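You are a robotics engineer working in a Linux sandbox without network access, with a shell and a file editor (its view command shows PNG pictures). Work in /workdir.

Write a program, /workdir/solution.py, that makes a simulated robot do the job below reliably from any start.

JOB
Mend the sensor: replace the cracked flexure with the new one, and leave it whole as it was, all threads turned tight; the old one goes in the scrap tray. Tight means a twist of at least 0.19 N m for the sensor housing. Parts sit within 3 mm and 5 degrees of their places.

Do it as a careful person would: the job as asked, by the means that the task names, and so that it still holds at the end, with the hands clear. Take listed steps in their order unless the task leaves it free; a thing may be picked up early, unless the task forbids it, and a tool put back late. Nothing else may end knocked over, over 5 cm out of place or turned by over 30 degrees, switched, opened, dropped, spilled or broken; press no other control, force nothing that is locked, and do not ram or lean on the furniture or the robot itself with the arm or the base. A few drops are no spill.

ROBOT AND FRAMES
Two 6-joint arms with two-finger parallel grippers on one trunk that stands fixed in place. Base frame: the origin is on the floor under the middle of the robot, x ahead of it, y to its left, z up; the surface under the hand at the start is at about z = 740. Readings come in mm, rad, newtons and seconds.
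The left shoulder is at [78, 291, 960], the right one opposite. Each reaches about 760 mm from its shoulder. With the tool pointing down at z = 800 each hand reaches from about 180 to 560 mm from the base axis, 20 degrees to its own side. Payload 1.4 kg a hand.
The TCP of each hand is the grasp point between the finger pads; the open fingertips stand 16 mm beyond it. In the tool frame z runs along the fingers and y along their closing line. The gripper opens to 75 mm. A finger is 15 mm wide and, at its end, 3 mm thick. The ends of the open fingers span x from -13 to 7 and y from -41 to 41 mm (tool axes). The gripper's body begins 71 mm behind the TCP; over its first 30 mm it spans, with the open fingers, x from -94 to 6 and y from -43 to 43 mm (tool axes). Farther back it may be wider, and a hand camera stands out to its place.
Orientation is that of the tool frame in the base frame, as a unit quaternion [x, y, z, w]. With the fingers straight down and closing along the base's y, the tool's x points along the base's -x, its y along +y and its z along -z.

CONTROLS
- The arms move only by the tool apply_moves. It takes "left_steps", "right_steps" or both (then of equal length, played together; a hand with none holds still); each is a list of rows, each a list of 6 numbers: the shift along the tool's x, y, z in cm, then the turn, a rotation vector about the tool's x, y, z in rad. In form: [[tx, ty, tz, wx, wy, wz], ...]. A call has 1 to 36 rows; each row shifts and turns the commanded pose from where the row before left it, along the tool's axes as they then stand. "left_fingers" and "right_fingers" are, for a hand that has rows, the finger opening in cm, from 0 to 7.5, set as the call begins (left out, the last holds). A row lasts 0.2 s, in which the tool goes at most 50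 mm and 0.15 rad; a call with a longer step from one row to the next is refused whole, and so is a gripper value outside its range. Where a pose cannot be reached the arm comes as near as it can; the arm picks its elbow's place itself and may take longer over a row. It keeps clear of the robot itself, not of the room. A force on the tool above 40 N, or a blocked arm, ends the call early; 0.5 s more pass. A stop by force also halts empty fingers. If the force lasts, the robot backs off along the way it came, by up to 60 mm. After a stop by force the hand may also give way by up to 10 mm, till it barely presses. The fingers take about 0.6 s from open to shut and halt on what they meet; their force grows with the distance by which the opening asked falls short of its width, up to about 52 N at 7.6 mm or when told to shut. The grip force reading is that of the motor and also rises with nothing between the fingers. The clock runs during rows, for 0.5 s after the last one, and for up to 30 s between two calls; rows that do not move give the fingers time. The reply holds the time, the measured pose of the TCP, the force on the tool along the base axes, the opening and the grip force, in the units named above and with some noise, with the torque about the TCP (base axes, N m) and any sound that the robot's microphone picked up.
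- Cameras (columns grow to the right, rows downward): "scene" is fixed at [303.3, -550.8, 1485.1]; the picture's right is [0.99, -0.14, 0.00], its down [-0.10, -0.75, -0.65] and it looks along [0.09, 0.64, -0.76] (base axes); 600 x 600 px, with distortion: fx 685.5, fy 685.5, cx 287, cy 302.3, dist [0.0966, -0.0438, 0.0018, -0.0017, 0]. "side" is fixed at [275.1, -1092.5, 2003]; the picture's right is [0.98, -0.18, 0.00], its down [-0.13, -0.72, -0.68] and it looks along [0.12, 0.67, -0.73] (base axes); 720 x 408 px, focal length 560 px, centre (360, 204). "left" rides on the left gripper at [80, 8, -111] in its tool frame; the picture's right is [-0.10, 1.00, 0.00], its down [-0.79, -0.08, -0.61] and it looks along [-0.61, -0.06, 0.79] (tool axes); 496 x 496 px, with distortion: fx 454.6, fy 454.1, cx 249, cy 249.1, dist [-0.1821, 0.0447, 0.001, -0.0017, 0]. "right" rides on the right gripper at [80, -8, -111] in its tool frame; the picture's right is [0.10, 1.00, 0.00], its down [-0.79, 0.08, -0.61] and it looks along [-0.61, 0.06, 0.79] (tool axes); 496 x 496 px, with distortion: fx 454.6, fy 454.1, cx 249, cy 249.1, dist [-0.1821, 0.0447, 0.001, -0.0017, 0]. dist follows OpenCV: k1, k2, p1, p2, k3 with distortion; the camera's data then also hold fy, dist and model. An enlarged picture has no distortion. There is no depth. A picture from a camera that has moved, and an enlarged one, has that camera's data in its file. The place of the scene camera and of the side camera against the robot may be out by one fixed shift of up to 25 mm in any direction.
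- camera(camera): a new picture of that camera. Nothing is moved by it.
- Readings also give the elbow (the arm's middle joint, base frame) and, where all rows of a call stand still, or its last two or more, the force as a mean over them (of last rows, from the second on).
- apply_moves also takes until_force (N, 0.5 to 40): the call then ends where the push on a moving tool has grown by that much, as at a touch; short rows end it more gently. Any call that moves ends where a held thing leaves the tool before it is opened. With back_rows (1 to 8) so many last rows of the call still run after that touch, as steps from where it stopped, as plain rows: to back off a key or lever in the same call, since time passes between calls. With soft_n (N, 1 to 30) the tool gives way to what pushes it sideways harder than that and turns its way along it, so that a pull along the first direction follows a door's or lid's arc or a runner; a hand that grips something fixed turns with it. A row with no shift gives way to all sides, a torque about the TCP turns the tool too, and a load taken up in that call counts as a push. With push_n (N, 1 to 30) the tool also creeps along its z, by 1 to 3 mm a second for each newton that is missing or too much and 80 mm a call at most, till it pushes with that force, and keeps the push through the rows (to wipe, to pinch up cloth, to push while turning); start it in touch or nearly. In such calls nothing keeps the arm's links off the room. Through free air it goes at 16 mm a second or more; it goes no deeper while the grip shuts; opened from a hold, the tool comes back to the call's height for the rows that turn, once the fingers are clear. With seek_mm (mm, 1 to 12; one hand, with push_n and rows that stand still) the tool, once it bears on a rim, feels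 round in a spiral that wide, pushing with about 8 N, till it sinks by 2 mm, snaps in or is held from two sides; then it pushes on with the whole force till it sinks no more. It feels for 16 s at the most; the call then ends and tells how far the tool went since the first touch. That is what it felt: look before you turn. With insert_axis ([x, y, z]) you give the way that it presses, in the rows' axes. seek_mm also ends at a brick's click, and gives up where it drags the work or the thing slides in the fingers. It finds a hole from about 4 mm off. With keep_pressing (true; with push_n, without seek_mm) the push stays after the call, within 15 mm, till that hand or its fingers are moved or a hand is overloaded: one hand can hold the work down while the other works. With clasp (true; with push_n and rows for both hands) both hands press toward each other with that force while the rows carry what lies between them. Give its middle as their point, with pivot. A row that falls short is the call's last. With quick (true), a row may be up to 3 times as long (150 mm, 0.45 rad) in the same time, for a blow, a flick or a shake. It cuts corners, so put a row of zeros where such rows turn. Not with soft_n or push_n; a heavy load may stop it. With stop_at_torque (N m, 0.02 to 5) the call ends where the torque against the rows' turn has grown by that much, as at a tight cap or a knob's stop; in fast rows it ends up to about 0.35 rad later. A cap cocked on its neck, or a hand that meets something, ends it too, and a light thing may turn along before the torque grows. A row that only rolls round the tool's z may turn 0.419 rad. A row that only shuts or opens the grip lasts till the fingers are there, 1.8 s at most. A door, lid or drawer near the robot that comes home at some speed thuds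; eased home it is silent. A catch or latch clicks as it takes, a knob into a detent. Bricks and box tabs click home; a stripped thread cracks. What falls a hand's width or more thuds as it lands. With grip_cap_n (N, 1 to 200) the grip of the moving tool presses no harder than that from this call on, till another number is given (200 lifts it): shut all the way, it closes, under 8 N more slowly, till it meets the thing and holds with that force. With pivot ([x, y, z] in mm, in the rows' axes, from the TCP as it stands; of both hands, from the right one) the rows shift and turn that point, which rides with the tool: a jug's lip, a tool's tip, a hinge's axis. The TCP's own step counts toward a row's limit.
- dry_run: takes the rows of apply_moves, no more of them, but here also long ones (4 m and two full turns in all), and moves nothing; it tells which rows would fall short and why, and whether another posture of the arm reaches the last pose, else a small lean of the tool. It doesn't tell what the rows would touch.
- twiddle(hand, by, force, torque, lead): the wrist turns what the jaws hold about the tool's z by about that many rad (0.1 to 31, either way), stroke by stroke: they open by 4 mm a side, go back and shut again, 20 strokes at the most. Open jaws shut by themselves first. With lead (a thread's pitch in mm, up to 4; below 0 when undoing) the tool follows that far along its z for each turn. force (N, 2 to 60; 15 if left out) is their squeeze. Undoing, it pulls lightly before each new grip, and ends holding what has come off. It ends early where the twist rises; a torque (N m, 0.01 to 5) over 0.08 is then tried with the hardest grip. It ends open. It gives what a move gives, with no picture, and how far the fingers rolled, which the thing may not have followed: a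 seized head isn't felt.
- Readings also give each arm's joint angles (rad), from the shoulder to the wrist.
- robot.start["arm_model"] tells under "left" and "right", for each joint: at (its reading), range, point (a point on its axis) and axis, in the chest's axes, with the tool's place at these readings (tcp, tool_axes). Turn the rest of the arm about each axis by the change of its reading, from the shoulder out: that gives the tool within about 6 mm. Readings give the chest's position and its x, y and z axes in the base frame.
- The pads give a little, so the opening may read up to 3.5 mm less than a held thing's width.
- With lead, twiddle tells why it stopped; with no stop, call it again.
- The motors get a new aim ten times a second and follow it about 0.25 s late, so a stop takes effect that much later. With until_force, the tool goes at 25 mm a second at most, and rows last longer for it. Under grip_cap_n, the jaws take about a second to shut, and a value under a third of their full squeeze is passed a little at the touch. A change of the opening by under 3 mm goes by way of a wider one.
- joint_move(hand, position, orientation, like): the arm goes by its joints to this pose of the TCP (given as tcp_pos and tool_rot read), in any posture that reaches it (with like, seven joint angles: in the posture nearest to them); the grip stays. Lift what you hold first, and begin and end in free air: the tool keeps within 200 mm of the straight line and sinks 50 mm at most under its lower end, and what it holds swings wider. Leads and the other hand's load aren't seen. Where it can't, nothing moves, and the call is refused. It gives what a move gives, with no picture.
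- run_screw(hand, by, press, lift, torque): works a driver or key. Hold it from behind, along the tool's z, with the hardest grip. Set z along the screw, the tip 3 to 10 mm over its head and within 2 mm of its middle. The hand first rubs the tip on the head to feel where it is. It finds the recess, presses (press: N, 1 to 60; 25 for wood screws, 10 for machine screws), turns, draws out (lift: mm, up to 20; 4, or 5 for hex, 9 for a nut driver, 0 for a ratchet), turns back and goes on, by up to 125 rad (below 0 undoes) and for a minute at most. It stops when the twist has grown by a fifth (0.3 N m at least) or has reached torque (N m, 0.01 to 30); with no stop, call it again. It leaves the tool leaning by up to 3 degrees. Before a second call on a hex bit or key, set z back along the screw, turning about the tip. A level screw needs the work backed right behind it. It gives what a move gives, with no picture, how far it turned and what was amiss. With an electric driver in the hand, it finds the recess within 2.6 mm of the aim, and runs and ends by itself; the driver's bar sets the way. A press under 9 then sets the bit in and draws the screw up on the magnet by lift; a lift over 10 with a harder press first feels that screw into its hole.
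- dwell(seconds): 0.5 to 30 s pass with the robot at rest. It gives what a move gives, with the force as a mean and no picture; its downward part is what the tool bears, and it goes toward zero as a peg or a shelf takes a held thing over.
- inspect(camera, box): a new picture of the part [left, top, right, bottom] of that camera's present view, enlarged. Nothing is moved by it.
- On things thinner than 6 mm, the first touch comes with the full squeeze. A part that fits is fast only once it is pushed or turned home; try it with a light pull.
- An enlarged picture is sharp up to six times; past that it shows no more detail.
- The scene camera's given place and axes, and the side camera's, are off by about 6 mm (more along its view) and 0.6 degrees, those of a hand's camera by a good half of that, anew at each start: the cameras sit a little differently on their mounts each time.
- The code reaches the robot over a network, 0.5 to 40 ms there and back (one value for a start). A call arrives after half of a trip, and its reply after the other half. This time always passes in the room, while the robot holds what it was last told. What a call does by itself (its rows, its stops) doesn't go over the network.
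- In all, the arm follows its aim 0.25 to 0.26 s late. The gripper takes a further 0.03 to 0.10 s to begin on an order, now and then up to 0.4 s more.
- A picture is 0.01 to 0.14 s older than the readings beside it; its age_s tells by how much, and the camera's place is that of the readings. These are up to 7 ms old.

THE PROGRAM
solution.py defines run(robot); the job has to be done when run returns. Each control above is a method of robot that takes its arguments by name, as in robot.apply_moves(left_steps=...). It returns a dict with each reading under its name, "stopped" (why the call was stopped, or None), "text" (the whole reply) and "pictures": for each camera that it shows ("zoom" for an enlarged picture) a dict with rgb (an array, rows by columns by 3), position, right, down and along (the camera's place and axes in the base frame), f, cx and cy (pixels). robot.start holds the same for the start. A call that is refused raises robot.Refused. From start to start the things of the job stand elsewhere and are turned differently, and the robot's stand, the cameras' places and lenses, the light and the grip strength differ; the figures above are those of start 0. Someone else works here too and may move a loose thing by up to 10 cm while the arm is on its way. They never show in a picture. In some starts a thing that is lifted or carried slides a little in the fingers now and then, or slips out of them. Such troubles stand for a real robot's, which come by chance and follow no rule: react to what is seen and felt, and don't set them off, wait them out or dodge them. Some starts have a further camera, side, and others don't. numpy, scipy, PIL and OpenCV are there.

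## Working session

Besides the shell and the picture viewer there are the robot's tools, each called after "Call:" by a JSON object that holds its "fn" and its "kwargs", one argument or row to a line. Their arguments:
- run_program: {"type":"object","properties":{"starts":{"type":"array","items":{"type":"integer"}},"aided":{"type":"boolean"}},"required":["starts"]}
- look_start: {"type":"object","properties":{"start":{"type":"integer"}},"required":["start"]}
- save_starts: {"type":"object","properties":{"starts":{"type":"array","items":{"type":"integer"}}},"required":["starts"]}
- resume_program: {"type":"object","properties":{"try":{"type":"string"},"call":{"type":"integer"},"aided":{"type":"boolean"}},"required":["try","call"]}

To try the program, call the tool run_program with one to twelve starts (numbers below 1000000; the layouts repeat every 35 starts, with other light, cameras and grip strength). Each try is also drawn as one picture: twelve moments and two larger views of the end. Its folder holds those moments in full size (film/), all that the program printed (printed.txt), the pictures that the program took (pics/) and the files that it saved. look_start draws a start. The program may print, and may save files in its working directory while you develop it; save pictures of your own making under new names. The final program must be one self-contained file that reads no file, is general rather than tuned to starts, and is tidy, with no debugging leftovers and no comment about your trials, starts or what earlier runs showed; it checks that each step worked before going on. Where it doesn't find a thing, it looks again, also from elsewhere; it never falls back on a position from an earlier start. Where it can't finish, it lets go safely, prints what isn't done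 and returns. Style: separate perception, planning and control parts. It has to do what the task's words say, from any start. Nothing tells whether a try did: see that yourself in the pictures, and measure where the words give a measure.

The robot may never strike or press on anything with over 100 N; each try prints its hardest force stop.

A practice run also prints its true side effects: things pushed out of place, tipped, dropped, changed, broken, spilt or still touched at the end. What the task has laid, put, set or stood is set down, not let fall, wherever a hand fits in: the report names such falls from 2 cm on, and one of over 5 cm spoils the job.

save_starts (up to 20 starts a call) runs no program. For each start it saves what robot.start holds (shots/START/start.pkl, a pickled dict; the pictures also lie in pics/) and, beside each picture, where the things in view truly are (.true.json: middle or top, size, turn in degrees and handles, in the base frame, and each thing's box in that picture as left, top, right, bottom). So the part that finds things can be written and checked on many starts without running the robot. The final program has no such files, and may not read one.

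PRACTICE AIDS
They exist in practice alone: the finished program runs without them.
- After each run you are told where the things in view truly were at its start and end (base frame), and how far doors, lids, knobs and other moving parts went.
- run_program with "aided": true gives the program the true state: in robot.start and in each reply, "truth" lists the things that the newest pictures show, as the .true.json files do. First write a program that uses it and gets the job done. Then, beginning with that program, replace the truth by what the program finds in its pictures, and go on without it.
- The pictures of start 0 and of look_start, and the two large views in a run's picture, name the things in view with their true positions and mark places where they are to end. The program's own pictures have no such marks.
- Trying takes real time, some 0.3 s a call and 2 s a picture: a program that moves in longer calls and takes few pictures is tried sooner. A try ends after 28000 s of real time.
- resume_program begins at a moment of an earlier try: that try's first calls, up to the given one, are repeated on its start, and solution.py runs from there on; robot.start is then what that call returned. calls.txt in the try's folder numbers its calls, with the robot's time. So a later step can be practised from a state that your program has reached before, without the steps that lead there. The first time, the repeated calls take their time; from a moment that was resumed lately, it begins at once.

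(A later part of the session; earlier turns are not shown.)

```bash
cd /workdir && cat src/d_control.py src/e_planning.py
```

```text
# ========================================================================= control

class Hand:
    """One arm. Its poses are the motors' readings, corrected by what its camera has shown of the base.

    A Kalman filter holds that correction as offsets of the joints, of the tool and of the arm's
    foot, and a rest that only counts near the anchor, the reading at the last sighting.
    """

    SPREAD = np.repeat([0.03, 1.0, 0.004, 15.0, 0.02, 0.04, 1.0, 0.005], [6, 3, 3, 3, 2, 1, 3, 3])
    PLAY = spread(0.25, 0.25, 0.25, 0.0012, 0.0012, 0.0012)
    TOOL, FOOT, REST = slice(6, 12), slice(12, 18), slice(18, 24)

    def __init__(self, robot, side):
        self.robot, self.side, self.chain = robot, side, Chain(robot.start, side)
        self.error, self.doubt = np.zeros(24), np.diag(self.SPREAD ** 2)
        self.read(robot.start)
        self.aim, self.anchor, self.trim = self.reading, self.reading, np.zeros(6)
        self.mount, self.mounts = inv(self.reading) @ View(robot.start["pictures"][side]).place, []
        self.sightings = 0
        self.load = self.held = None  # the pile in the fingers, and its pose in the tool's frame

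    def read(self, reply):
        def value(name):
            return np.array(reply[f"{self.side}_{name}"], float)
        self.reading = pose(value("tcp_pos"), Rotation.from_quat(value("tool_rot")).as_matrix())
        self.joints, self.twist = value("joint angles")[self.chain.used], value("torque")[2]
        self.gap = float(value("finger_gap"))
        self.reply = reply  #D

    # ---- where the tool truly is

    def nearness(self, readings):
        shift = np.linalg.norm(readings[:, :3, 3] - self.anchor[:3, 3], axis=1)
        turn = np.linalg.norm(rotvec(readings[:, :3, :3] @ self.anchor[:3, :3].T), axis=1)
        return np.exp(-(shift / 150) ** 2 - (turn / 0.7) ** 2)

    def terms(self, joints, readings):
        """How each entry of the filter displaces the tool."""
        return np.concatenate([self.chain.sensitivity(joints), self.nearness(readings)[:, None, None] * np.eye(6)], 2)

    @property
    def pose(self):
        return displaced(self.reading, self.terms(self.joints[None], self.reading[None])[0] @ self.error)

    @property
    def trunk(self):
        """The pose of the robot's own frame in the work frame."""
        shift, yaw = self.error[self.FOOT][:3], self.error[self.FOOT][5]
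        return upright(shift + MIDDLE, yaw) @ pose(-MIDDLE)

    def as_read(self, poses):
        """The readings at which the tool is truly at these poses, and the joints' margin there."""
        readings, (joints, miss) = poses, self.chain.inverse(poses)
        for _ in range(2):
            readings = displaced(poses, -self.terms(joints, readings) @ self.error)
            joints, miss = self.chain.inverse(readings, joints)
        return readings, self.chain.margin(joints) - miss / 20

    def carried_over(self):
        """The filter's state and doubt with the anchor moved here, and how that state displaces the tool."""
        keep, fresh = np.ones(24), np.zeros(24)
        keep[self.REST] = self.nearness(self.reading[None])[0]
        fresh[self.REST] = (1 - keep[self.REST] ** 2) * self.SPREAD[self.REST] ** 2
        terms = np.c_[self.chain.sensitivity(self.joints[None])[0], np.eye(6)]
        return self.error * keep, self.doubt * np.outer(keep, keep) + np.diag(fresh), terms

    def pose_doubt(self):
        _, doubt, terms = self.carried_over()
        return terms @ doubt @ terms.T + self.PLAY

    def learn(self, T, noise):
        """Take in that the tool is now truly at T, give or take the covariance noise."""
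        miss, (error, doubt, terms) = offset(self.pose, T), self.carried_over()
        surprise = miss @ np.linalg.solve(self.pose_doubt() + noise, miss)
        note('  learn', self.side, miss * DEG, 'surprise', surprise, 'noise', np.sqrt(np.diag(noise)) * DEG)  #D
        doubt[self.REST, self.REST] += np.diag(self.SPREAD[self.REST] ** 2) * np.clip(surprise / 15 - 1, 0, 10)
        gain = doubt @ terms.T @ np.linalg.inv(terms @ doubt @ terms.T + self.PLAY + noise)
        self.error, self.doubt, self.anchor = error + gain @ miss, doubt - gain @ terms @ doubt, self.reading
        self.sightings += 1

    def remount(self, mount):
        """Take in a measure of where the camera sits on the tool; the camera's own pose stays as it is."""
        self.mounts.append(mount)
        mean = displaced(self.mount, np.median([offset(self.mount, m) for m in self.mounts], 0))
        if self.sightings:
            self.error[self.TOOL] += offset(np.eye(4), self.mount @ inv(mean))
        self.mount = mean

    def look(self, picture=None):
        view = View(picture or self.robot.camera(camera=self.side)["pictures"][self.side])
        view.place = self.pose @ self.mount
        if self.gap > 73 and len(self.mounts) < 7:
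            fingers = fit_mount(view, self.mount, self.gap)
            note('  mount', self.side, fingers.share, (inv(fingers.T) @ view.place)[:3, 3])  #D
            if fingers.share > 0.75:
                self.remount(inv(fingers.T) @ view.place)
                view.place = self.pose @ self.mount
        block_gripper(view, self.pose, self.gap)
        return view

    # ---- moving

    def rows(self, start, aims):
        steps = [inv(last) @ aim for last, aim in zip([start, *aims], aims)]
        return {f"{self.side}_steps": [np.r_[step[:3, 3] / 10, rotvec(step[:3, :3])].tolist() for step in steps]}

    def play(self, aims, gap=None, **options):
        """Go through aims (poses as read). Tells whether the force or the twist asked for ended the way."""
        aims = [step for last, aim in zip([self.aim, *aims], aims) for step in line(last, aim, 45, 0.145)]
        if gap is not None:
            options[f"{self.side}_fingers"] = float(np.clip(gap, 0, 75)) / 10
        for first in range(0, len(aims), 36):
            start, part, width = self.aim, aims[first:first + 36], self.gap
            reply = self.robot.apply_moves(**self.rows(start, part), **options)
            self.read(reply)
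            self.aim, stopped = part[-1], reply.get("stopped")
            trace(self, part, options)  #D
            if stopped and "row's line" in stopped:
                self.aim = min([start, *line(start, self.aim, 0.25)], key=lambda T: norm(offset(T, self.reading)[:3]))
            elif stopped or norm(offset(self.aim, self.reading)[:3]) > 15:
                self.aim = self.reading
                if "amount asked" not in (stopped or ""):
                    raise Trouble(f"the {self.side} hand was stopped: {stopped or 'it fell short'}")
            if self.load and abs(self.gap - width) > 2.0:
                raise Trouble(f"the {self.load.name} has slipped")
            if stopped:
                return True
        return False

    def aims(self, poses):
        return list(displaced(self.as_read(np.array(poses))[0], self.trim))

    def follow(self, poses, **options):
        aims = self.aims(poses)
        return self.play([*aims, aims[-1]], **options)

    def go(self, T, pace=15.0, **options):
        aim = self.aims([T])[0]
        return self.play([*line(self.aim, aim, pace), aim], **options)

    def can_follow(self, poses):
        aims = self.aims(poses[::-1][::len(poses) // 36 + 1][::-1])
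        try:
            reply = self.robot.dry_run(**self.rows(self.aim, aims))
        except self.robot.Refused:
            return False
        if reply.get(f"{self.side} hand would fall short"): note('  DRY', reply['text'][:300])  #D
        return not reply.get(f"{self.side} hand would fall short")

    def start_afresh(self):
        """Drop the trim, and trust the reading if the command has drifted away from it."""
        lag, self.trim = offset(self.reading, self.aim), np.zeros(6)
        if norm(lag[:3]) > 6 or norm(lag[3:]) > 0.025:
            self.aim = self.reading

    def make_up(self):
        """Add to later aims the lag that the joints' friction now causes, other than in height."""
        limit = np.array([6, 6, 0, 0.04, 0.04, 0.04])
        self.trim = np.clip(offset(self.reading, self.aim), -limit, limit)

    def settle(self, T, within=0.7, height=True):
        """Work the tool to T against the joints' friction."""
        for _ in range(3):
            miss = offset(self.pose, T) * [1, 1, height, 1, 1, 1]
            if norm(miss[:2]) < within and abs(miss[2]) < within and norm(miss[3:]) < 0.015:
                break
            self.play([displaced(self.aim, miss)] * 2)
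        self.make_up()

    def shift(self, dz, pace=10.0, **options):
        """Go straight up or down from where the tool is."""
        here, there = self.as_read(np.array([self.pose, raised(self.pose, dz)]))[0]
        aim = displaced(self.aim, offset(here, there))
        return self.play([*line(self.aim, aim, pace), aim], **options)

    def open(self, gap):
        self.play([self.aim] * 3, gap)

    def close(self, force):
        self.play([self.aim] * 5, 0, grip_cap_n=force)


# ======================================================================== planning

PINCH, WRIST = np.array([-1.0, 0, 11]), np.array([-44.0, 0, -240])
FINGERTIP = [(-4, 0, 16.3), (5.8, 0, 16.3)]
FAR, NEAR = 70.0, 28.0  # how far back from a grasp the hand stops to look
YAWS, PITCHES = np.arange(36) * np.pi / 18, (-0.2, 0.0, 0.2, 0.35, 0.55)
HOPELESS = 100.0
TRUNK = [Box((-300, -450, 0), (164, 450, 868)), *(Cylinder(60, 0, 1060, (60, side * 300)) for side in (-1, 1))]


def hand_shape(gap):
    """The hand as points in the tool's frame, each with the radius of the matter round it."""
    z = np.array([16.3, 10, 3, -10, -22, -35, -48, -62])
    back, thick = np.interp(-z, [-16.3, 10, 62], [-4, -27, -72]), np.interp(-z, [-16.3, 10, 62], [3.3, 7.5, 33])
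    finger = np.vstack([np.c_[0 * z + 6, 0 * z, z], np.c_[0 * z + 6, thick, z], np.c_[back, 0 * z, z],
                        np.c_[back / 2, thick / 2, z]])
    shape = [(*point, 0) for side in (-1, 1) for point in on_finger(finger, gap, side)]
    shape += [(x, y, -82, 15) for x in (-80, -55, -30, -5) for y in (-55, -28, 0, 28, 55)]
    shape += [(80, -10, -126, 23), (80, 10, -126, 23), (103, 0, -137, 8)]
    shape += [(30, 0, -125, 30), (-44, 0, -150, 45), (-44, 0, -220, 45)]
    return np.array(shape)


def load_shape(hand):
    if hand.load is None:
        return np.zeros((0, 4))
    points = apply(hand.held, np.vstack([hand.load.hull(), np.zeros(3)]))
    return np.c_[points, np.zeros(len(points))]


def spread_over(poses, shape):
    return shape[:, :3] @ poses[:, :3, :3].transpose(0, 2, 1) + poses[:, None, :3, 3]


def headroom(poses, shape, things, margins):
    """How far a shape at each pose could sink before it comes, by each margin, too near a thing or meets the table."""
    points = spread_over(poses, shape)
    low = points[..., 2] - shape[:, 3]
    room = np.tile(low.min(1) - TABLE, (len(margins), 1))
    for T, solids in things:
        local = apply(inv(T), points)
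        for solid in solids:
            beside, over = solid.beside(local) - shape[:, 3], low - T[2, 3] - solid.top
            room = np.minimum(room, [np.where(beside < margin, over, np.inf).min(1) for margin in margins])
    return room


def grasp_of(part, yaw, pitch):
    """The tool's pose in the frame of a part that it holds."""
    T = tool_pose((0, 0, 0), yaw, pitch)
    return pose([*-apply(T, PINCH)[:2], part.tip - apply(T, FINGERTIP)[:, 2].min()]) @ T


class Site:
    """A place for a pile: its pose T there, and how deep it slides in. price makes a site less welcome."""

    def __init__(self, kind, T, depth=0.0, price=0.0):
        self.kind, self.T, self.depth, self.price = kind, T, depth, price

    @property
    def mouth(self):
        return self.T[2, 3] + self.depth


class Bench:
    """What is known of the table and the things on it."""

    STEP, HALF = 5.0, 420.0

    def __init__(self, base):
        self.base, self.tower, self.piles = base, list(AS_FOUND), [Pile([NEW], None)]
        self.tray = self.spares = None
        self.unscrewed, self.tight = 0.0, True  # the housing: its turn from the tight seat, and whether that was felt
        ticks = np.arange(-self.HALF, self.HALF + 1, self.STEP)
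        self.cells = np.stack(np.meshgrid(ticks, ticks, [0], indexing="ij"), -1)[:, :, 0] + base[:3, 3]
        self.bare = np.zeros(self.cells.shape[:2], bool)

    def pile_of(self, part):
        return next((pile for pile in self.piles if part in pile.parts), None)

    def seat(self, part):
        """Where a part goes on the base; the housing only gets to the start of its thread."""
        height = part.seat + THREAD_LENGTH * (part is HOUSING)
        mouth = HOUSING.seat + HOUSING.height if part is STYLUS else PIN_TOP
        return Site("base", raised(self.base, height), mouth - height)

    def site(self, kind):
        if kind == "tray":
            return Site(kind, raised(self.tray, TRAY_FLOOR), TRAY_WALL - TRAY_FLOOR)
        return Site(kind, self.spares @ pose([*SOCKET.xy, SOCKET.low]), SOCKET.high - SOCKET.low)

    def fixtures(self):
        """Poses and solids of the base, the tray and the spares board, as far as they are found."""
        found = [(self.base, [*PLATE, COLLAR, BOSS, *PINS, *stacked(self.tower, 0)[0]]),
                 (self.tray, TRAY), (self.spares, [SPARES, SOCKET])]
        return [(at_height(T, TABLE), solids) for T, solids in found if T is not None]

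    def grounded(self, T):
        """The pose T of a pile, raised onto what it stands on if it was measured lower."""
        floors = [solids[0].top for F, solids in self.fixtures() if solids[0].beside(apply(inv(F), T[:3, 3])) < 0]
        return at_height(T, max(T[2, 3], TABLE + max(floors, default=0)))

    def things(self, but=None):
        """Poses and solids of all that is known to stand on the table."""
        things = self.fixtures()
        for pile in self.piles:
            for T in [site.T for site in pile.hints] if pile.T is None else [self.grounded(pile.T)] * (pile is not but):
                hull, middle = apply(T, pile.hull()), apply(T, pile.height / 2 * UP) * [1, 1, 0]
                radius = np.linalg.norm((hull - middle)[:, :2], axis=1).max()
                things.append((pose(middle), [Cylinder(radius, 0, hull[:, 2].max())]))
        return things

    def beside_things(self):
        return np.min([solid.beside(apply(inv(T), self.cells)) for T, solids in self.things() for solid in solids], 0)

    def room_in(self, cells):
        return cv2.distanceTransform(cells.astype(np.uint8), cv2.DIST_L2, 5) * self.STEP

    def strangeness(self, points):
        """How much of each row of points hangs low over cells that show neither bare table nor a known thing."""
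        room = self.room_in(self.bare | (self.beside_things() < 14))
        ij = np.clip(np.round((points - self.cells[0, 0])[..., :2] / self.STEP), 0, len(room) - 1).astype(int)
        return ((room[ij[..., 0], ij[..., 1]] < 8) * np.exp((TABLE - points[..., 2]) / 25)).sum(1)

    def free_spots(self, count=5):
        """Roomy spots on the table near the base."""
        room = np.minimum(self.room_in(self.bare), self.beside_things() - 8)
        away = np.linalg.norm(self.cells - self.base[:3, 3], axis=2)
        price = away / 100 + np.maximum(62 - room, 0) / 8 + np.maximum(255 - self.cells[..., 0], 0) / 25
        price += np.maximum(self.cells[..., 0] - self.base[0, 3], 0) / 100 + HOPELESS * (room < 34)
        return [Site("table", pose(self.cells[i, j]), price=-value)
                for _, i, j, value in peaks(-price[None], count, 9) if -value < HOPELESS]


class Planner:
    """Chooses hands, grasps, viewpoints and ways."""

    def __init__(self, hands, bench=None):
        self.hands, self.bench, self.failed = hands, bench, []

    def home(self, hand):
        return hand.trunk @ tool_pose([330, hand.chain.shoulder[1], 1130], 0.0, 0.8)

    def things(self, hand, but=None):
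        return [(hand.trunk, TRUNK), *(self.bench.things(but) if self.bench else [])]

    def strain(self, hand, poses, shape, but=None, clear=1.2):
        """What speaks against each pose: joints near their limits, the other arm's side, things, past failures."""
        readings, margin = hand.as_read(poses)
        strain = np.where(margin < 0.06, HOPELESS, 12 * np.maximum(0.35 - margin, 0) ** 1.5)
        strain += np.maximum(-np.sign(hand.chain.shoulder[1]) * poses[:, 1, 3] - 110, 0) / 50
        kept = strain < HOPELESS
        if kept.any():
            tight = headroom(poses[kept], shape, self.things(hand, but), (3, 8, 15)) < clear
            against = headroom(readings[kept], shape[shape[:, 3] > 0], [(np.eye(4), TRUNK)], (0,))[0] < 0
            strain[kept] += [HOPELESS, 2, 0.7] @ tight + HOPELESS * against
        for side, T in self.failed:
            if side == hand.side:
                turn = np.linalg.norm(rotvec(poses[:, :3, :3] @ T[:3, :3].T), axis=1)
                strain += 5 * np.exp(-(np.linalg.norm(poses[:, :3, 3] - T[:3, 3], axis=1) / 90) ** 2 - (turn / 0.3) ** 2)
        return strain

    def cost(self, hand, pile, T, grasps, depth):
        """The cost of each grasp for working on a pile at the pose T, coming, looking and going included."""
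        shape, tools = hand_shape(pile.opening), T @ grasps
        cost = self.strain(hand, tools, shape, pile)
        for stations in (backed(tools, FAR), raised(tools, depth + 25)):
            kept = cost < HOPELESS
            if kept.any():
                cost[kept] = np.maximum(cost[kept], self.strain(hand, stations[kept], shape, pile))
        target, eyes = apply(T, pile.foot.body.high * UP), (backed(tools, 40) @ hand.mount)[:, :3, 3]
        for F, solids in self.bench.things(pile):
            aside = [solid for solid in solids if solid.beside(apply(inv(F), target)) > 22]
            cost += 5 * ~in_sight(apply(inv(F), eyes), apply(inv(F), target), [s for s in aside if s.top + F[2, 3] > target[2] + 15], 12)
        return cost + 0.5 * self.bench.strangeness(spread_over(tools, shape))

    def choose_grasp(self, pile, sites, hands, busy):
        """The hand and the grasp that serve best both to take the pile and to bring it to one of the sites."""
        grasps = np.array([grasp_of(pile.foot, yaw, pitch) for pitch in PITCHES for yaw in YAWS])
        liking, best = 3 * np.abs(np.array(PITCHES) - 0.25)[:, None], (HOPELESS, None, None)
        for hand in hands:
            take = self.cost(hand, pile, self.bench.grounded(pile.T), grasps, pile.depth).reshape(len(PITCHES), -1) + liking
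            for site in sites if take.min() < best[0] else ():
                bring = self.cost(hand, pile, self.bench.grounded(site.T), grasps, site.depth).reshape(take.shape) + site.price
                if site.kind == "base" and pile.foot.pinned:
                    bring = np.minimum(bring, np.roll(bring, len(YAWS) // 2, 1))
                else:
                    bring = bring.min(1, keepdims=True)
                total = (take + bring).ravel() + 2.0 * (hand is not busy)
                best = min(best, (total.min(), hand, grasps[total.argmin()]), key=lambda choice: choice[0])
        note('grasp', pile.name, best[0], best[1] and best[1].side)  #D
        return best[1:]

    def choose_site(self, hand, sites, yaw=None):
        """The site for what the hand holds, and by how much the pile is to be turned in it."""
        pile, best = hand.load, (HOPELESS, None, None)
        for site in sites:
            turns = (0, np.pi) if site.kind == "base" and pile.foot.pinned else YAWS
            grasps = np.array([spun(pose(3 * UP), turn) for turn in turns]) @ inv(hand.held)
            cost = self.cost(hand, pile, self.bench.grounded(site.T), grasps, site.depth) + site.price
            cost += 0.3 * np.abs(wrap(yaw_of(site.T @ grasps) - (yaw_of(hand.pose) if yaw is None else yaw)))
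            best = min(best, (cost.min(), site, turns[cost.argmin()]), key=lambda choice: choice[0])
        note('site', pile.name, best[0], best[1] and (best[1].kind, best[1].T[:3, 3], best[2]))  #D
        return best[1:]

    def choose_arc(self, hands, busy):
        """The hand, the pitch and the widest range of yaws for turning the housing."""
        seat, pile, best = self.bench.seat(HOUSING), Pile([HOUSING], None), (0.0, None, 0.0, 0.0, 0.0)
        for hand, pitch in itertools.product(hands, PITCHES[1:4]):
            yaws = hand.chain.bearing(seat.T[:3, 3]) + np.arange(-24, 25) * 0.1
            grasps = np.array([grasp_of(HOUSING, yaw, pitch) for yaw in yaws])
            cost = self.cost(hand, pile, pose(seat.T[:3, 3]), grasps, seat.depth)
            for good, run in itertools.groupby(range(len(yaws)), lambda k: cost[k] < min(cost.min() + 1.3, HOPELESS)):
                run = list(run)
                worth = (min(len(run), 36) - 3 * cost[run].mean() - 8 * abs(pitch - 0.2) - 6 * (hand is not busy))
                if good and len(run) > 12 and worth + HOPELESS > best[0]:
                    spare = max(0, len(run) - 36) * 0.05
                    best = (worth + HOPELESS, hand, pitch, yaws[run[0]] + spare, yaws[run[-1]] - spare)
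        if best[1] is None:
            raise Trouble("no hand has room to turn the housing")
        note('arc', best[0], best[1].side, *best[2:])  #D
        return best[1:]

    def viewpoint(self, hand, target, distance, swing=0.0, pitch=0.15):
        """A tool pose that has the target ahead of the fingers, turned by about swing from the arm's bearing."""
        ahead = apply(hand.mount, distance * unit(np.array([0.28, -0.34, 1] if hand.load else [0, -0.22, 1])))
        options = np.array(list(itertools.product(np.arange(-6, 7) * 0.3, (-0.5, -0.3, -0.1, 0.05, 0.2, 0.35, 0.5))))
        bearing = hand.chain.bearing(target)
        poses = np.array([tool_pose(target, bearing + yaw, lean) for yaw, lean in options]) @ pose(-ahead)
        cost = self.strain(hand, poses, np.vstack([hand_shape(75), load_shape(hand)]), clear=20 if hand.load else 35)
        cost += np.abs(options[:, 0] - swing) + 3 * np.abs(options[:, 1] - pitch)
        cost += [20 * ~in_sight(target[None], eye, TRUNK, 10)[0] for eye in (poses @ hand.mount)[:, :3, 3]]
        return poses[cost.argmin()], cost.min()

    def routes(self, hand, goal):
        """Ways to the goal, the most direct first. A load stays as low as the things under it allow."""
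        start, loaded = hand.pose, hand.load is not None
        pace, beside, over = (16, 18, 14) if loaded else (30, 28, 25)
        shape = np.vstack([hand_shape(hand.gap), load_shape(hand)])
        middle = (start[:3, 3] + goal[:3, 3]) / 2
        middle[0], middle[2] = np.clip(middle[0], 300, 400), max(middle[2], 860)
        via, routes = tool_pose(middle, hand.chain.bearing(middle), 0.25), []
        direct = [np.array(sweep(hand, start, goal, pivot, pace)) for pivot in (np.zeros(3), WRIST)]
        for poses in direct * loaded:
            poses[1:-1, 2, 3] = min(start[2, 3], goal[2, 3])
        round_about = [np.array(sweep(hand, start, via, pivot, pace) + sweep(hand, via, goal, pivot, pace))
                       for pivot in (np.zeros(3), WRIST)]
        for rank, poses in enumerate([*direct, hand.chain.between(start, goal, pace), *round_about]):
            robot, *others = self.things(hand)
            room = np.minimum(headroom(poses, shape, [robot], (2,))[0] + 8, headroom(poses, shape, others, (beside,))[0])
            z = poses[:, 2, 3] + np.maximum(over - room, 0)
            steps = np.abs(np.arange(len(z)) - np.arange(len(z))[:, None])
            poses[:, 2, 3] = (z - 1.5 * pace * np.maximum(steps - 1, 0)).max(1)
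            way = [*line(start, poses[0], pace), *poses, *line(poses[-1], goal, pace)]
            margin = hand.as_read(np.array(way[1:]))[1].min() if z.max() < 1200 else -np.inf
            routes.append((min(margin, 0.05) - 1e-3 * (rank > 1) - 1e-5 * len(way), way))
        return [way for margin, way in sorted(routes, key=lambda route: -route[0]) if margin > -0.1]


def sweep(hand, A, B, pivot, pace):
    """Poses from A to B: the tool's point pivot goes straight, and the wrist turns the way round that it can."""
    bearings = [hand.chain.bearing(T[:3, 3]) for T in (A, B)]
    yaws = [bearing + wrap(yaw_of(T) - bearing) for T, bearing in zip((A, B), bearings)]
    A, B = (pose(apply(T, pivot), rot(-yaw * UP) @ T[:3, :3]) for T, yaw in zip((A, B), yaws))
    way, turn = offset(A, B), yaws[1] - yaws[0]
    count = int(max(1, norm(way[:3]) / pace, np.hypot(turn, norm(way[3:])) / 0.12)) + 1
    return [displaced(displaced(A, way * s), np.r_[0, 0, 0, 0, 0, yaws[0] + turn * s]) @ pose(-pivot)
            for s in np.linspace(0, 1, count + 1)]
```

```bash
cd /workdir && cat src/f_scout.py
```

```text
# ================================================================= moving and looking

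class Worker:
    """Moves one hand at a time about the bench and keeps the bench up to date with what it sees."""

    def __init__(self, robot):
        self.robot, self.hands = robot, [Hand(robot, side) for side in ("left", "right")]
        self.planner, self.bench = Planner(self.hands), None
        self.busy, self.clues, self.last_seen = None, {}, None

    def travel(self, hand, goal, gap=None, then=()):
        """Bring the hand to goal, provided that it could go on through the poses then."""
        hand.start_afresh()
        for way in self.planner.routes(hand, goal)[:3]:
            if hand.can_follow([*way, *then]):
                hand.follow(way, gap=gap)
                return
        self.planner.failed.append((hand.side, goal))
        raise Moved(f"the {hand.side} hand has no way to where it should go")

    def rest(self, hand):
        if norm(offset(hand.pose, self.planner.home(hand))[:3]) > 60:
            self.travel(hand, self.planner.home(hand))

    def use(self, hand):
        """Make room for this hand, and let it learn its errors if it is new to the work."""
        for other in self.hands:
            if other is not hand:
                self.rest(other)
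        self.busy = hand
        for swing, pitch in ((0.0, 0.3), (0.9, 0.1), (-0.9, 0.1), (0.4, 0.0), (-0.4, 0.4)):
            if self.bench and hand.sightings < 4:
                self.look_from(hand, self.bench.base[:3, 3] + 25 * UP, 270, swing, pitch)

    # ---- one picture

    def sight(self, hand, unsure=(), picture=None):
        """A picture, with the hand's pose and its hold on its load brought up to date from it."""
        view, fits = hand.look(picture), []
        keep(view, 'sight', tool=hand.pose, held=hand.held, load=hand.load and [p.name for p in hand.load.parts], base=self.bench.base, tower=[p.name for p in self.bench.tower], gap=hand.gap)  #D
        if hand.load:
            fits.append(self.measure_hold(hand, view))  #D
            self.measure_hold(hand, view)  #F
            show(view, 'held', *fits)  #D
            view = view.without([apply(hand.pose @ hand.held, solid.hull(1.5)) for solid in hand.load.solids])
        self.register(hand, view.without(self.hulls()), unsure)
        view.place = hand.pose @ hand.mount
        if hand.sightings:
            self.bench.bare |= bare_table(view, self.bench.base[:3, 3], Bench.HALF, Bench.STEP)
        return view

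    def hulls(self, but=None):
        return [apply(pile.T, solid.hull(2)) for pile in self.bench.piles if pile.T is not None and pile is not but
                for solid in pile.solids]

    def register(self, hand, view, unsure):
        """Correct the hand's pose by the base, if that is in view."""
        base, tool, model = self.bench.base, hand.pose, base_model(self.bench.tower, unsure)
        if view.shows(view.project(apply(base, model(apply(inv(base), view.place[:3, 3]))[0]))).sum() < 60:
            show(view, 'nobase')  #D
            return
        axes = np.kron(np.eye(2), base[:3, :3])
        doubt = 4 * axes.T @ hand.pose_doubt() @ axes
        fit = best_fit(view, model, base, doubt, apply(inv(base), tool[:3, 3]), enough=0.72)
        if hand.sightings < 3 and not fit.holds(0.7, 130):
            fit = find_base(view, self.bench.tower, yaw_of(base) + np.array([-0.12, 0, 0.12]), unsure)
            if not (fit and fit.holds(0.65, 120)):
                show(view, 'basemiss', fit)  #D
                return
            fit = Fit(view, model, fit.T, doubt, NARROW, apply(inv(fit.T), tool[:3, 3]))
        note('  base', fit.share, fit.count); show(view, 'base', fit)  #D
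        if fit.holds(0.58, 50):
            hand.learn(base @ inv(fit.T) @ tool, 9 * axes @ fit.cov @ axes.T)

    def measure_hold(self, hand, view):
        pile, guess = hand.load, hand.pose @ hand.held
        closing = hand.held[1, :3]
        axes = np.kron(np.eye(2), rot(np.arctan2(-closing[0], closing[1]) * UP))
        fit = fit_pile(view, pile, guess, axes @ spread(0.4, 0.3, 1.5, 0.008, 0.02, 0.03) @ axes.T, tries=1)
        for slide in range(0, int(pile.height - pile.foot.tip), 8):
            if fit.share < 0.7:
                slid = fit_pile(view, pile, raised(guess, -slide), axes @ spread(4, 1.5, 6, 0.04, 0.15, 0.15) @ axes.T)
                fit = slid if slid.merit > 1.4 * fit.merit else fit
        note('  hold', pile.name, fit.share, fit.count, offset(hand.held, inv(hand.pose) @ fit.T) * DEG)  #D
        if not fit.holds(0.5, 40):
            show(view, 'holdmiss', fit); keep(view, 'holdmiss', guess=guess, parts=[p.name for p in pile.parts])  #D
            raise Trouble(f"the {pile.name} is not seen in the fingers")
        hand.held = inv(hand.pose) @ fit.T
        return fit  #D

    def observe(self, view, pile, reach=0.0):
        """Bring the pile's pose up to date; it may have been moved by up to reach. Tells whether it was seen."""
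        view, guess, screens = view.without(self.hulls(pile)), pile.T, screens_of(pile, pile.depth)
        fit = fit_pile(view, pile, guess, spread(3, 3, 2.5, 0.02, 0.02, 0.08), screens, 3)
        if pile.foot in (OLD, NEW) and not pile.depth:
            fit = best_of([fit, fit_pile(view, pile, spun(fit.T, np.pi / 2), spread(1, 1, 1, 0.02, 0.02, 0.03), tries=0)])
        if fit.share < 0.72:
            fit = best_of([fit, fit_pile(view, pile, guess, spread(5, 5, 5, 0.12, 0.12, 0.15), screens, 12)])
        if reach and not fit.holds(0.6, 40):
            fit = find_pile(view, pile, np.r_[guess[:2, 3], TABLE + 2], reach, 0.1, yaw=yaw_of(guess)) or fit
        note('  observe', pile.name, fit.share, fit.count, offset(guess, fit.T) * DEG, truth_of(self.robot, pile, fit.T))  #D
        show(view, 'observe', fit)  #D
        if fit.holds(0.6, 40):
            pile.T = fit.T
        else: keep(view, 'obsmiss', guess=guess, parts=[p.name for p in pile.parts])  #D
        return fit.holds(0.6, 40)

    def observe_site(self, view, kind):
        """Bring the pose of the tray or the spares board up to date. Tells whether it was seen."""
        bench = self.bench
        fit = (fit_tray if kind == "tray" else fit_spares)(view.without(self.hulls()), getattr(bench, kind))
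        note('  site', kind, fit.share, fit.count, offset(getattr(bench, kind), fit.T) * DEG); show(view, kind, fit)  #D
        if fit.holds(0.6, 35):
            setattr(bench, kind, levelled(fit.T, [*SOCKET.xy, SOCKET.high] if kind == "spares" else [0, 0, 0]))
        return fit.holds(0.6, 35)

    # ---- searching

    def find_sensor(self):
        """Pin the work frame to the sensor's base."""
        def base_in(hand, picture=None):
            view = hand.look(picture)
            fit = find_base(view, AS_FOUND, np.arange(24) * np.pi / 24)
            note('find base', hand.side, fit and (fit.share, fit.count, fit.T[:3, 3])); show(view, 'find', fit)  #D
            return [np.r_[fit.T[:2, 3], wrap(yaw_of(fit.T), np.pi)]] if fit and fit.holds(0.65, 120) else []

        pictures = [(hand, self.robot.start["pictures"][hand.side]) for hand in self.hands]
        found = [place for hand, picture in pictures for place in base_in(hand, picture)]
        for y, x, hand in itertools.product((40, 180, -100), (400, 500, 300), self.hands):
            if found:
                break
            self.use(hand)
            if self.reach_viewpoint(hand, np.array([x, y, TABLE]), 370):
                found, pictures = base_in(hand), []
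        if not found:
            raise Trouble("the sensor was not found")
        x, y, _ = np.mean(found, 0)
        yaw = found[0][2] + np.mean([wrap(place[2] - found[0][2], np.pi) for place in found])
        self.bench = self.planner.bench = Bench(upright([x, y, TABLE], yaw))
        for hand, picture in pictures:
            self.gather(hand, self.sight(hand, picture=picture))

    def reach_viewpoint(self, hand, target, distance, swing=0.0, pitch=0.15):
        goal, cost = self.planner.viewpoint(hand, target, distance, swing, pitch)
        note('viewpoint', hand.side, target, cost, goal[:3, 3])  #D
        try:
            if cost < HOPELESS:
                self.travel(hand, goal, None if hand.load else 75)
        except Moved:
            return False
        return cost < HOPELESS

    def look_from(self, hand, target, distance, swing=0.0, pitch=0.15):
        """Look at a place and note clues to all that is missing."""
        if self.reach_viewpoint(hand, target, distance, swing, pitch):
            view = self.sight(hand)
            self.gather(hand, view)
            return view

    def look_at(self, target, distance, swing=0.0, pitch=0.15):
        """The same with the hand that is best placed for it; a hand that holds something stays in use."""
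        hands = [hand for hand in self.hands if hand.load] or self.hands
        hand = min(hands, key=lambda h: self.planner.viewpoint(h, target, distance, swing, pitch)[1] + 3 * (h is not self.busy))
        self.use(hand)
        return self.look_from(hand, target, distance, swing, pitch)

    def missing(self):
        return [*(pile for pile in self.bench.piles if pile.T is None),
                *(kind for kind in ("tray", "spares") if getattr(self.bench, kind) is None)]

    def gather(self, hand, view):
        """Note where missing things seem to be."""
        if not hand.sightings:
            return
        middle, tower = view.aim_at(TABLE), apply(self.bench.base, Cylinder(30, 12, 82).hull())
        for thing in self.missing():
            if thing == "tray":
                T, score = match_patch(view, "red", (55, 55), TABLE + 12, middle, 260)
            elif thing == "spares":
                T, score = match_patch(view, "green", SPARES.high[:2], TABLE + SPARES.top, middle, 260)
            else:
                fits = [fit_pile(view, thing, site.T, spread(4, 4, 8, 0.1, 0.1, 0.1), screens_of(thing, site.depth))
                        for site in thing.hints]
                fits.append(find_pile(view.without([tower, *self.hulls()]), thing, middle + 2 * UP, 260, 0.1))
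                fit = best_of([fit for fit in fits if fit])
                T, score = (fit.T, fit.share - 0.15) if fit and fit.count > 30 else (None, 0)
                show(view, 'clue', fit)  #D
            note('  clue', getattr(thing, 'name', thing), score, None if T is None else T[:3, 3])  #D
            if score > 0.25:
                self.clues.setdefault(thing, []).append((score, T))

    def confirm(self, thing, T, swing):
        """Take a closer look at a clue."""
        bench, is_pile = self.bench, isinstance(thing, Pile)
        view = self.look_at(T[:3, 3], 210 if is_pile else 270, swing)
        if view is None:
            return
        if is_pile:
            thing.T = T
            thing.depth = max([site.mouth - T[2, 3] for site in thing.hints if apart(site.T, T) < 10] + [0])
            if not self.observe(view, thing, 40):
                thing.T = None
        elif thing == "tray":
            bench.tray = match_patch(view, "red", (55, 55), TABLE + 12, T[:3, 3], 70)[0]
            if not self.observe_site(view, "tray"):
                bench.tray = None
        else:
            board, score = match_patch(view, "green", SPARES.high[:2], TABLE + SPARES.top, T[:3, 3], 70)
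            fit = best_of([fit_spares(view.without(self.hulls()), spun(board, turn)) for turn in (0, np.pi)])
            note('  board', score, board[:3, 3], 'socket', fit.share, fit.count, fit.T[:3, 3]); show(view, 'socket', fit)  #D
            if score > 0.3 and fit.holds(0.6, 70):
                bench.spares = levelled(fit.T, [*SOCKET.xy, SOCKET.high])

    def follow_clues(self, swing, least):
        for thing in self.missing():
            for _ in range(3):
                clues = sorted(self.clues.pop(thing, []), key=lambda clue: -clue[0])
                if thing not in self.missing() or not clues or clues[0][0] < least:
                    self.clues[thing] = clues if thing in self.missing() else []
                    break
                self.confirm(thing, clues[0][1], swing)
                self.clues[thing] = [clue for clue in self.clues.get(thing, []) + clues if apart(clue[1], clues[0][1]) > 30]

    def search(self, first=()):
        """Look round, at the places first before all others, until nothing is missing."""
        around = [(-130, 0), (-90, -190), (-90, 190), (70, -170), (70, 170), (110, 0), (-190, -230), (-190, 230)]
        places = [*first, *(self.bench.base[:3, 3] + [x, y, 0] for x, y in around)]
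        for swing, distance in ((0.0, 340), (0.8, 280), (-0.8, 280)):
            for place in places:
                self.follow_clues(swing, 0.42)
                if not self.missing():
                    return
                self.look_at(np.r_[max(place[0], 230), place[1], TABLE], distance, swing)
            self.follow_clues(swing, 0.0)
        if self.missing():
            raise Trouble("not found: " + ", ".join(getattr(thing, "name", thing) for thing in self.missing()))
```

```bash
cd /workdir && cat src/g_job.py
```

```text
# ======================================================================== handling

GRIP, TURNING_GRIP, HARD_GRIP = 25, 28, 45  # N
TIGHT = 0.33  # N m as read: the twist asked for, the joints' friction and a reserve
NUDGES = [(0, 0), (0, 0), (1.6, 0), (-1.6, 0), (0, 1.6), (0, -1.6)]


class Fitter(Worker):
    """Takes, carries, sets down and screws the sensor's parts."""

    def grip(self, hand, pile, force):
        hand.close(force)
        if abs(hand.gap - pile.width + 0.8) > 2.5:
            gap = hand.gap
            hand.open(pile.opening)
            raise Trouble(f"the fingers shut to {gap:.0f} mm, not on the {pile.name}")

    def approach(self, hand, pile, grasp, unsure=()):
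        """Bring the open fingers round a pile, looking at it on the way."""
        planned, fitted = pile.T, pile not in self.bench.piles
        self.travel(hand, backed(planned @ grasp, FAR), pile.opening, [planned @ grasp])
        for back in (NEAR, 0.0, None):
            view = self.sight(hand, unsure)
            if not fitted and not self.observe(view, pile, 130 if back else 0):
                if back is not None:
                    self.lose(pile)
                    raise Moved(f"the {pile.name} is not where it was")
            change = offset(planned, pile.T)
            if norm(change[:3]) > 15 or norm(change[3:]) > 0.2:
                raise Moved(f"the {pile.name} lies otherwise than was thought")
            if back is not None:
                hand.make_up()
                if hand.go(backed(pile.T @ grasp, back), 10 if back else 5, until_force=12):
                    hand.go(backed(hand.pose, 20))
                    raise Trouble(f"the fingers met something on the way to the {pile.name}")
        hand.settle(pile.T @ grasp, 1.0)
        note('at grasp', offset(pile.T @ grasp, hand.pose) * DEG)  #D

    def lose(self, pile):
        """Mark a pile as missing; of its hints, those near its last place stay."""
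        pile.hints = [site for site in pile.hints if apart(site.T, pile.T) < 50]
        self.last_seen, pile.T, pile.depth = pile.T[:3, 3], None, 0.0

    def lift(self, hand, pile):
        """Take the gripped pile out of what it sits in."""
        bench = self.bench
        hand.load, hand.held, pile.hints = pile, centred(inv(hand.pose) @ pile.T, pile), [Site("origin", pile.T, pile.depth)]
        bench.tower = [part for part in bench.tower if part not in pile.parts]
        bench.piles = [other for other in bench.piles if other is not pile]
        top = hand.pose[2, 3] + pile.depth + 17
        for _ in range(4):
            if not hand.shift(top - hand.pose[2, 3], 5, until_force=15):
                self.sight(hand)
                return
            hand.aim = displaced(hand.aim, offset(hand.aim, hand.reading) * [1, 1, 0, 0, 0, 0])
        raise Trouble(f"the {pile.name} does not come free")

    def fetch(self, hand, pile, grasp):
        self.use(hand)
        self.approach(hand, pile, grasp)
        self.grip(hand, pile, GRIP)
        self.lift(hand, pile)

    def lower(self, hand, tool, beyond):
        """Go down towards the pose tool until the load bears. Returns how high over it that was."""
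        for force in (8, 10, 13, 13, 13):
            before = hand.pose[2, 3]
            touched = hand.go(raised(tool, -beyond), 3, until_force=force)
            height = hand.pose[2, 3] - tool[2, 3]
            if not touched or height < 3 or (before - hand.pose[2, 3] < 2 and force > 10):
                break
        note('lowered', height, offset(tool, hand.pose) * DEG)  #D
        return height

    def bring(self, hand, site, turn):
        """Carry the load to its site and lower it until it rests there."""
        pile, snug, planned = hand.load, site.kind in ("base", "spares"), site.T

        def tool(height, nudge=(0, 0)):
            return pose([*nudge, height]) @ spun(site.T, turn) @ inv(hand.held)

        def look():
            view = self.sight(hand)
            if site.kind in ("tray", "spares"):
                if not self.observe_site(view, site.kind):
                    self.last_seen = site.T[:3, 3]
                    setattr(self.bench, site.kind, None)
                    raise Moved(f"the {site.kind} is not where it was")
                site.T = self.bench.site(site.kind).T
                if apart(site.T, planned) > 20:
                    raise Moved(f"the {site.kind} lies otherwise than was thought")
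            hand.make_up()

        pile.hints.append(Site(site.kind, spun(site.T, turn), site.depth))
        self.travel(hand, backed(tool(site.depth + 12), 18), then=[tool(site.depth + 5), tool(0)])
        look()
        for nudge in NUDGES if snug else NUDGES[:1]:
            hand.go(tool(site.depth + 12, nudge), 8)
            if snug:
                look()
                hand.go(tool(site.depth + 4, nudge), 4)
                hand.settle(tool(site.depth + 4, nudge), height=False)
                if self.robot.truth: self.robot.camera(camera='scene'); note('over site', truth_of(self.robot, pile, hand.pose @ hand.held), offset(tool(site.depth + 4, nudge), hand.pose) * DEG)  #D
            height = self.lower(hand, tool(0, nudge), 7 if snug else 12)
            if height < (4.5 if snug else 7):
                return
            hand.shift(site.depth + 20 - height, 5)
        self.planner.failed.append((hand.side, tool(0)))
        raise Trouble(f"the {pile.name} does not go down into its place")

    def release(self, hand, depth):
        """Open the fingers where the load now rests."""
        pile, hand.load = hand.load, None
        pile.T, pile.depth = hand.pose @ hand.held, depth
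        self.bench.piles.append(pile)
        hand.open(pile.opening)

    def put(self, hand, site, turn):
        """Set the load down in its site, and see that it stays there."""
        pile = hand.load
        self.bring(hand, site, turn)
        self.release(hand, site.depth)
        hand.go(backed(hand.pose, 45))
        if not self.observe(self.sight(hand), pile):
            self.lose(pile)
            raise Trouble(f"the {pile.name} is not seen where it was put")

    # ---- the housing's thread

    def turner(self, hand, pitch, yaw):
        """The tool's pose round the housing, as far as that is now unscrewed."""
        height = HOUSING.seat + np.clip(self.bench.unscrewed * LEAD, 0, THREAD_LENGTH)
        return pose(self.bench.base[:3, 3] + height * UP) @ grasp_of(HOUSING, yaw, pitch)

    def swing(self, hand, pitch, yaw, push=0.0, held=True, **options):
        """Turn the tool round the housing to this yaw. Tells whether the twist asked for stopped it."""
        bench = self.bench
        start = yaw + wrap(yaw_of(hand.pose) - yaw) if abs(wrap(yaw_of(hand.pose) - yaw)) < 1 else self.unwound(hand)
        turns = np.linspace(0, yaw - start, int(abs(yaw - start) / 0.135) + 2)[1:]
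        hand.trim = np.zeros(6)
        stopped = hand.follow([raised(self.turner(hand, pitch, start + turn), held * turn * LEAD - push) for turn in turns],
                              **options)
        if held:
            bench.unscrewed += (self.unwound(hand) if stopped else yaw) - start
        return stopped

    def unwound(self, hand):
        bearing = hand.chain.bearing(self.bench.base[:3, 3])
        return bearing + wrap(yaw_of(hand.pose) - bearing)

    def regrip(self, hand, pitch, yaw, force, look=True):
        """Let go of the housing, turn the open fingers back to this yaw and take it again."""
        hand.open(75)
        self.swing(hand, pitch, yaw, held=False)
        if look:
            self.sight(hand, [HOUSING])
        hand.settle(self.turner(hand, pitch, yaw), 1.5)
        self.grip(hand, Pile([HOUSING], None), force)

    def reach_housing(self, hand, pitch, start, end):
        """Bring the open fingers round the housing, having seen the base from both ends of the stroke."""
        self.use(hand)
        for yaw in (end, (start + end) / 2):
            self.travel(hand, backed(self.turner(hand, pitch, yaw), FAR - 15), 75)
            self.sight(hand, [HOUSING] * (not self.bench.tight))
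        grasp = grasp_of(HOUSING, start, pitch)
        pile = Pile([HOUSING], self.turner(hand, pitch, start) @ inv(grasp))
        self.approach(hand, pile, grasp, [HOUSING] * (not self.bench.tight))
        return pile

    def unscrew(self):
        """Turn the housing to the left until a light pull frees it, then lift it off."""
        bench, full = self.bench, THREAD_LENGTH / LEAD
        hand, pitch, low, high = self.planner.choose_arc(self.hands, self.busy)
        pile = self.reach_housing(hand, pitch, low, high)
        self.grip(hand, pile, HARD_GRIP if bench.tight else TURNING_GRIP)
        bench.tight = False
        for stroke in range(24):
            nearly = bench.unscrewed + high - low > full - 2
            self.swing(hand, pitch, high, -2.5 * nearly, **({"stop_at_torque": 0.3} if nearly else {}))
            note('stroke', bench.unscrewed, hand.twist, truth_of(self.robot, pile, None, True))  #D
            if nearly:
                start = hand.pose[2, 3]
                hand.shift(13, 3, until_force=12)
                note('pull', hand.pose[2, 3] - start)  #D
                if hand.pose[2, 3] - start > 6:
                    pile.T = hand.pose @ inv(grasp_of(HOUSING, yaw_of(hand.pose), pitch))
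                    pile.depth = TABLE + PIN_TOP - pile.T[2, 3]
                    return self.lift(hand, pile)
                hand.go(self.turner(hand, pitch, self.unwound(hand)))
            if bench.unscrewed > full + 12:
                break
            self.regrip(hand, pitch, low, TURNING_GRIP, stroke < 2)
        hand.open(75)
        raise Trouble("the housing does not come off its thread")

    def start_thread(self, hand):
        """Set the held housing on its thread, with the wrist wound back for the first stroke."""
        bench, site = self.bench, self.bench.seat(HOUSING)
        _, pitch, low, high = self.planner.choose_arc([hand], hand)
        turn = self.planner.choose_site(hand, [site], (low + high) / 2)[1]
        if turn is None:
            raise Trouble("the housing cannot be brought to the base as it is held")
        self.bring(hand, site, turn)
        self.release(hand, site.depth)
        bench.tower.append(bench.piles.pop().foot)
        bench.unscrewed, bench.tight = THREAD_LENGTH / LEAD, False

    def screw(self):
        """Turn the housing to the right until it seats, then on until the twist shows it tight."""
        bench = self.bench
        hand, pitch, low, high = self.planner.choose_arc(self.hands, self.busy)
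        pile = self.reach_housing(hand, pitch, high, low)
        self.grip(hand, pile, TURNING_GRIP)
        for stroke in range(24):
            stopped = self.swing(hand, pitch, low, 2.0 * (stroke < 2), stop_at_torque=0.22)
            note('stroke', bench.unscrewed, hand.twist, stopped, truth_of(self.robot, pile, None, True))  #D
            if stopped and self.tighten(hand, pitch, low, high):
                hand.open(75)
                bench.unscrewed, bench.tight = 0.0, True
                return
            if bench.unscrewed < -12:
                break
            self.regrip(hand, pitch, high, TURNING_GRIP, stroke < 2)
        hand.open(75)
        raise Trouble("the housing does not get tight")

    def tighten(self, hand, pitch, low, high):
        """Turn on against the resistance that was met. Tells whether the twist stays high enough."""
        if self.unwound(hand) < low + 0.7:
            self.regrip(hand, pitch, (low + high) / 2, TURNING_GRIP, False)
        twists = []
        for _ in range(3):
            self.swing(hand, pitch, self.unwound(hand) - 0.22)
            twists.append(hand.twist)
        note('tighten', twists, truth_of(self.robot, Pile([HOUSING], None), None, True))  #D
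        return min(twists[1:]) > TIGHT


def centred(held, pile):
    """The pose of a pile in the tool's frame, with its middle drawn onto the fingers' middle."""
    return pose([0, -apply(held, (pile.foot.tip + 5) * UP)[1], 0]) @ held


# ============================================================================= job

class Job(Fitter):
    """Works from the state of the bench towards the mended sensor, one checked step at a time."""

    def sites_for(self, pile):
        bench = self.bench
        if pile.foot is OLD:
            return [bench.site("tray")]
        if OLD not in bench.tower and pile.foot is MENDED[len(bench.tower)]:
            return [bench.seat(pile.foot)]
        return [bench.site("spares")] if pile.foot is STYLUS else []

    def spots(self):
        """Free spots on the table; the hand looks round for more while there are none."""
        for x, y in ((-120, 90), (-120, -90), (90, -90), (90, 90)):
            spots = self.bench.free_spots()
            if spots and spots[0].price < 3.5:
                break
            self.look_at(self.bench.base[:3, 3] + [x, y, 0], 300)
        return self.bench.free_spots()

    def take(self, pile):
        sites = self.sites_for(pile)
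        hand, grasp = self.planner.choose_grasp(pile, sites, self.hands, self.busy) if sites else (None, None)
        if hand is None:
            hand, grasp = self.planner.choose_grasp(pile, self.spots(), self.hands, self.busy)
        if hand is None:
            raise Trouble(f"no hand can take the {pile.name}")
        self.fetch(hand, pile, grasp)

    def place(self, hand):
        """Bring the load to where it belongs or, failing that, to a free spot on the table."""
        bench, pile = self.bench, hand.load
        site, turn = self.planner.choose_site(hand, self.sites_for(pile))
        if site is None:
            site, turn = self.planner.choose_site(hand, self.spots())
        if site is None:
            raise Trouble(f"there is no room for the {pile.name}")
        if site.kind == "base" and pile.foot is HOUSING:
            return self.start_thread(hand)
        self.put(hand, site, turn)
        if site.kind == "table" and self.sites_for(pile):
            raise Moved(f"the {pile.name} needs a fresh grip")
        if site.kind == "base":
            miss = offset(site.T, pile.T)
            note('seated', pile.name, miss * DEG)  #D
            if norm(miss[:2]) > 3 or abs(miss[2]) > 4.5 or lean_of(pile.T) > 0.07:
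                raise Trouble(f"the {pile.name} does not sit right")
            bench.piles.remove(pile)
            bench.tower += pile.parts

    def take_off_top(self):
        top = self.bench.tower[-1]
        if top is HOUSING:
            self.spots()
            return self.unscrew()
        parts = [top] if top in (STYLUS, OLD) else self.bench.tower[1:]
        site = self.bench.seat(parts[0])
        self.take(Pile(parts, site.T, site.depth))

    def scrapped(self):
        pile, tray = self.bench.pile_of(OLD), self.bench.tray
        if pile is None or pile.T is None or tray is None:
            return False
        return np.abs(apply(inv(tray), pile.T[:3, 3])[:2]).max() < 32 and pile.T[2, 3] < TABLE + TRAY_FLOOR + 8

    def step(self):
        """Do what comes next. Tells whether anything was left to do."""
        bench, holder = self.bench, next((hand for hand in self.hands if hand.load), None)
        astray = [pile for pile in bench.piles if pile.T is not None and apart(pile.T, bench.base) < 60]
        if self.missing():
            self.search([self.last_seen] if self.last_seen is not None else [])
        elif holder:
            self.place(holder)
        elif astray:
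            self.take(astray[0])
        elif OLD in bench.tower:
            self.take_off_top()
        elif not self.scrapped():
            self.take(bench.pile_of(OLD))
        elif HOUSING in bench.tower and not bench.tight:
            self.screw()
        elif bench.tower != MENDED:
            self.take(bench.pile_of(MENDED[len(bench.tower)]))
        else:
            return False
        return True

    def recover(self):
        """After a failed step: see whether each load is still in the fingers, and how."""
        for hand in self.hands:
            if hand.load:
                snapshot(self.robot, 'recover')  #D
                try:
                    hand.play([hand.aim] * 3)
                    if hand.gap > 3:
                        self.sight(hand)
                        continue
                except Trouble:
                    pass
                self.let_go(hand)
                snapshot(self.robot, 'lost')  #D

    def let_go(self, hand):
        """Set down by feel whatever is in the fingers, where it is, and count the load as missing."""
        pile, hand.load = hand.load, None
        if hand.gap > 3:
            self.lower(hand, at_height(hand.pose, TABLE + 22), 0)
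        pile.T = hand.pose @ hand.held
        self.bench.piles.append(pile)
        self.lose(pile)
        hand.open(pile.opening)
        hand.go(backed(hand.pose, 50))

    def work(self):
        if not self.bench:  #D
            self.find_sensor()  #D
        self.find_sensor()  #F
        troubles = 0
        for _ in range(45):
            try:
                note('=== STEP', [p.name for p in self.bench.tower], [(p.name, None if p.T is None else p.T[:3, 3].round(1)) for p in self.bench.piles], [h.load and h.load.name for h in self.hands]); checkpoint(self, CALLS[0])  #D
                if not self.step():
                    return
            except Trouble as trouble:
                print(f"Trying again: {trouble}.")
                note('!!! TROUBLE', trouble)  #D
                troubles += 1
                if troubles > MAX_TROUBLES:
                    raise
                self.recover()
        raise Trouble("too many steps")

    def withdraw(self):
        for hand in self.hands:
            try:
                if hand.load:
                    self.let_go(hand)
                self.rest(hand)
            except Trouble as trouble:
                print(f"The {hand.side} hand stays where it is: {trouble}.")


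MAX_TROUBLES = 6


def run(robot):
    robot = Counted(robot)  #D
    job = Job(robot) if not RESUME else resumed(robot)  #D
    job = Job(robot)  #F
    try:
        job.work()
        print("The sensor is mended and the cracked flexure lies in the scrap tray.")
    except Trouble as trouble:
        print(f"Not done: {trouble}.")
    job.withdraw()
    note('END')  #D
```

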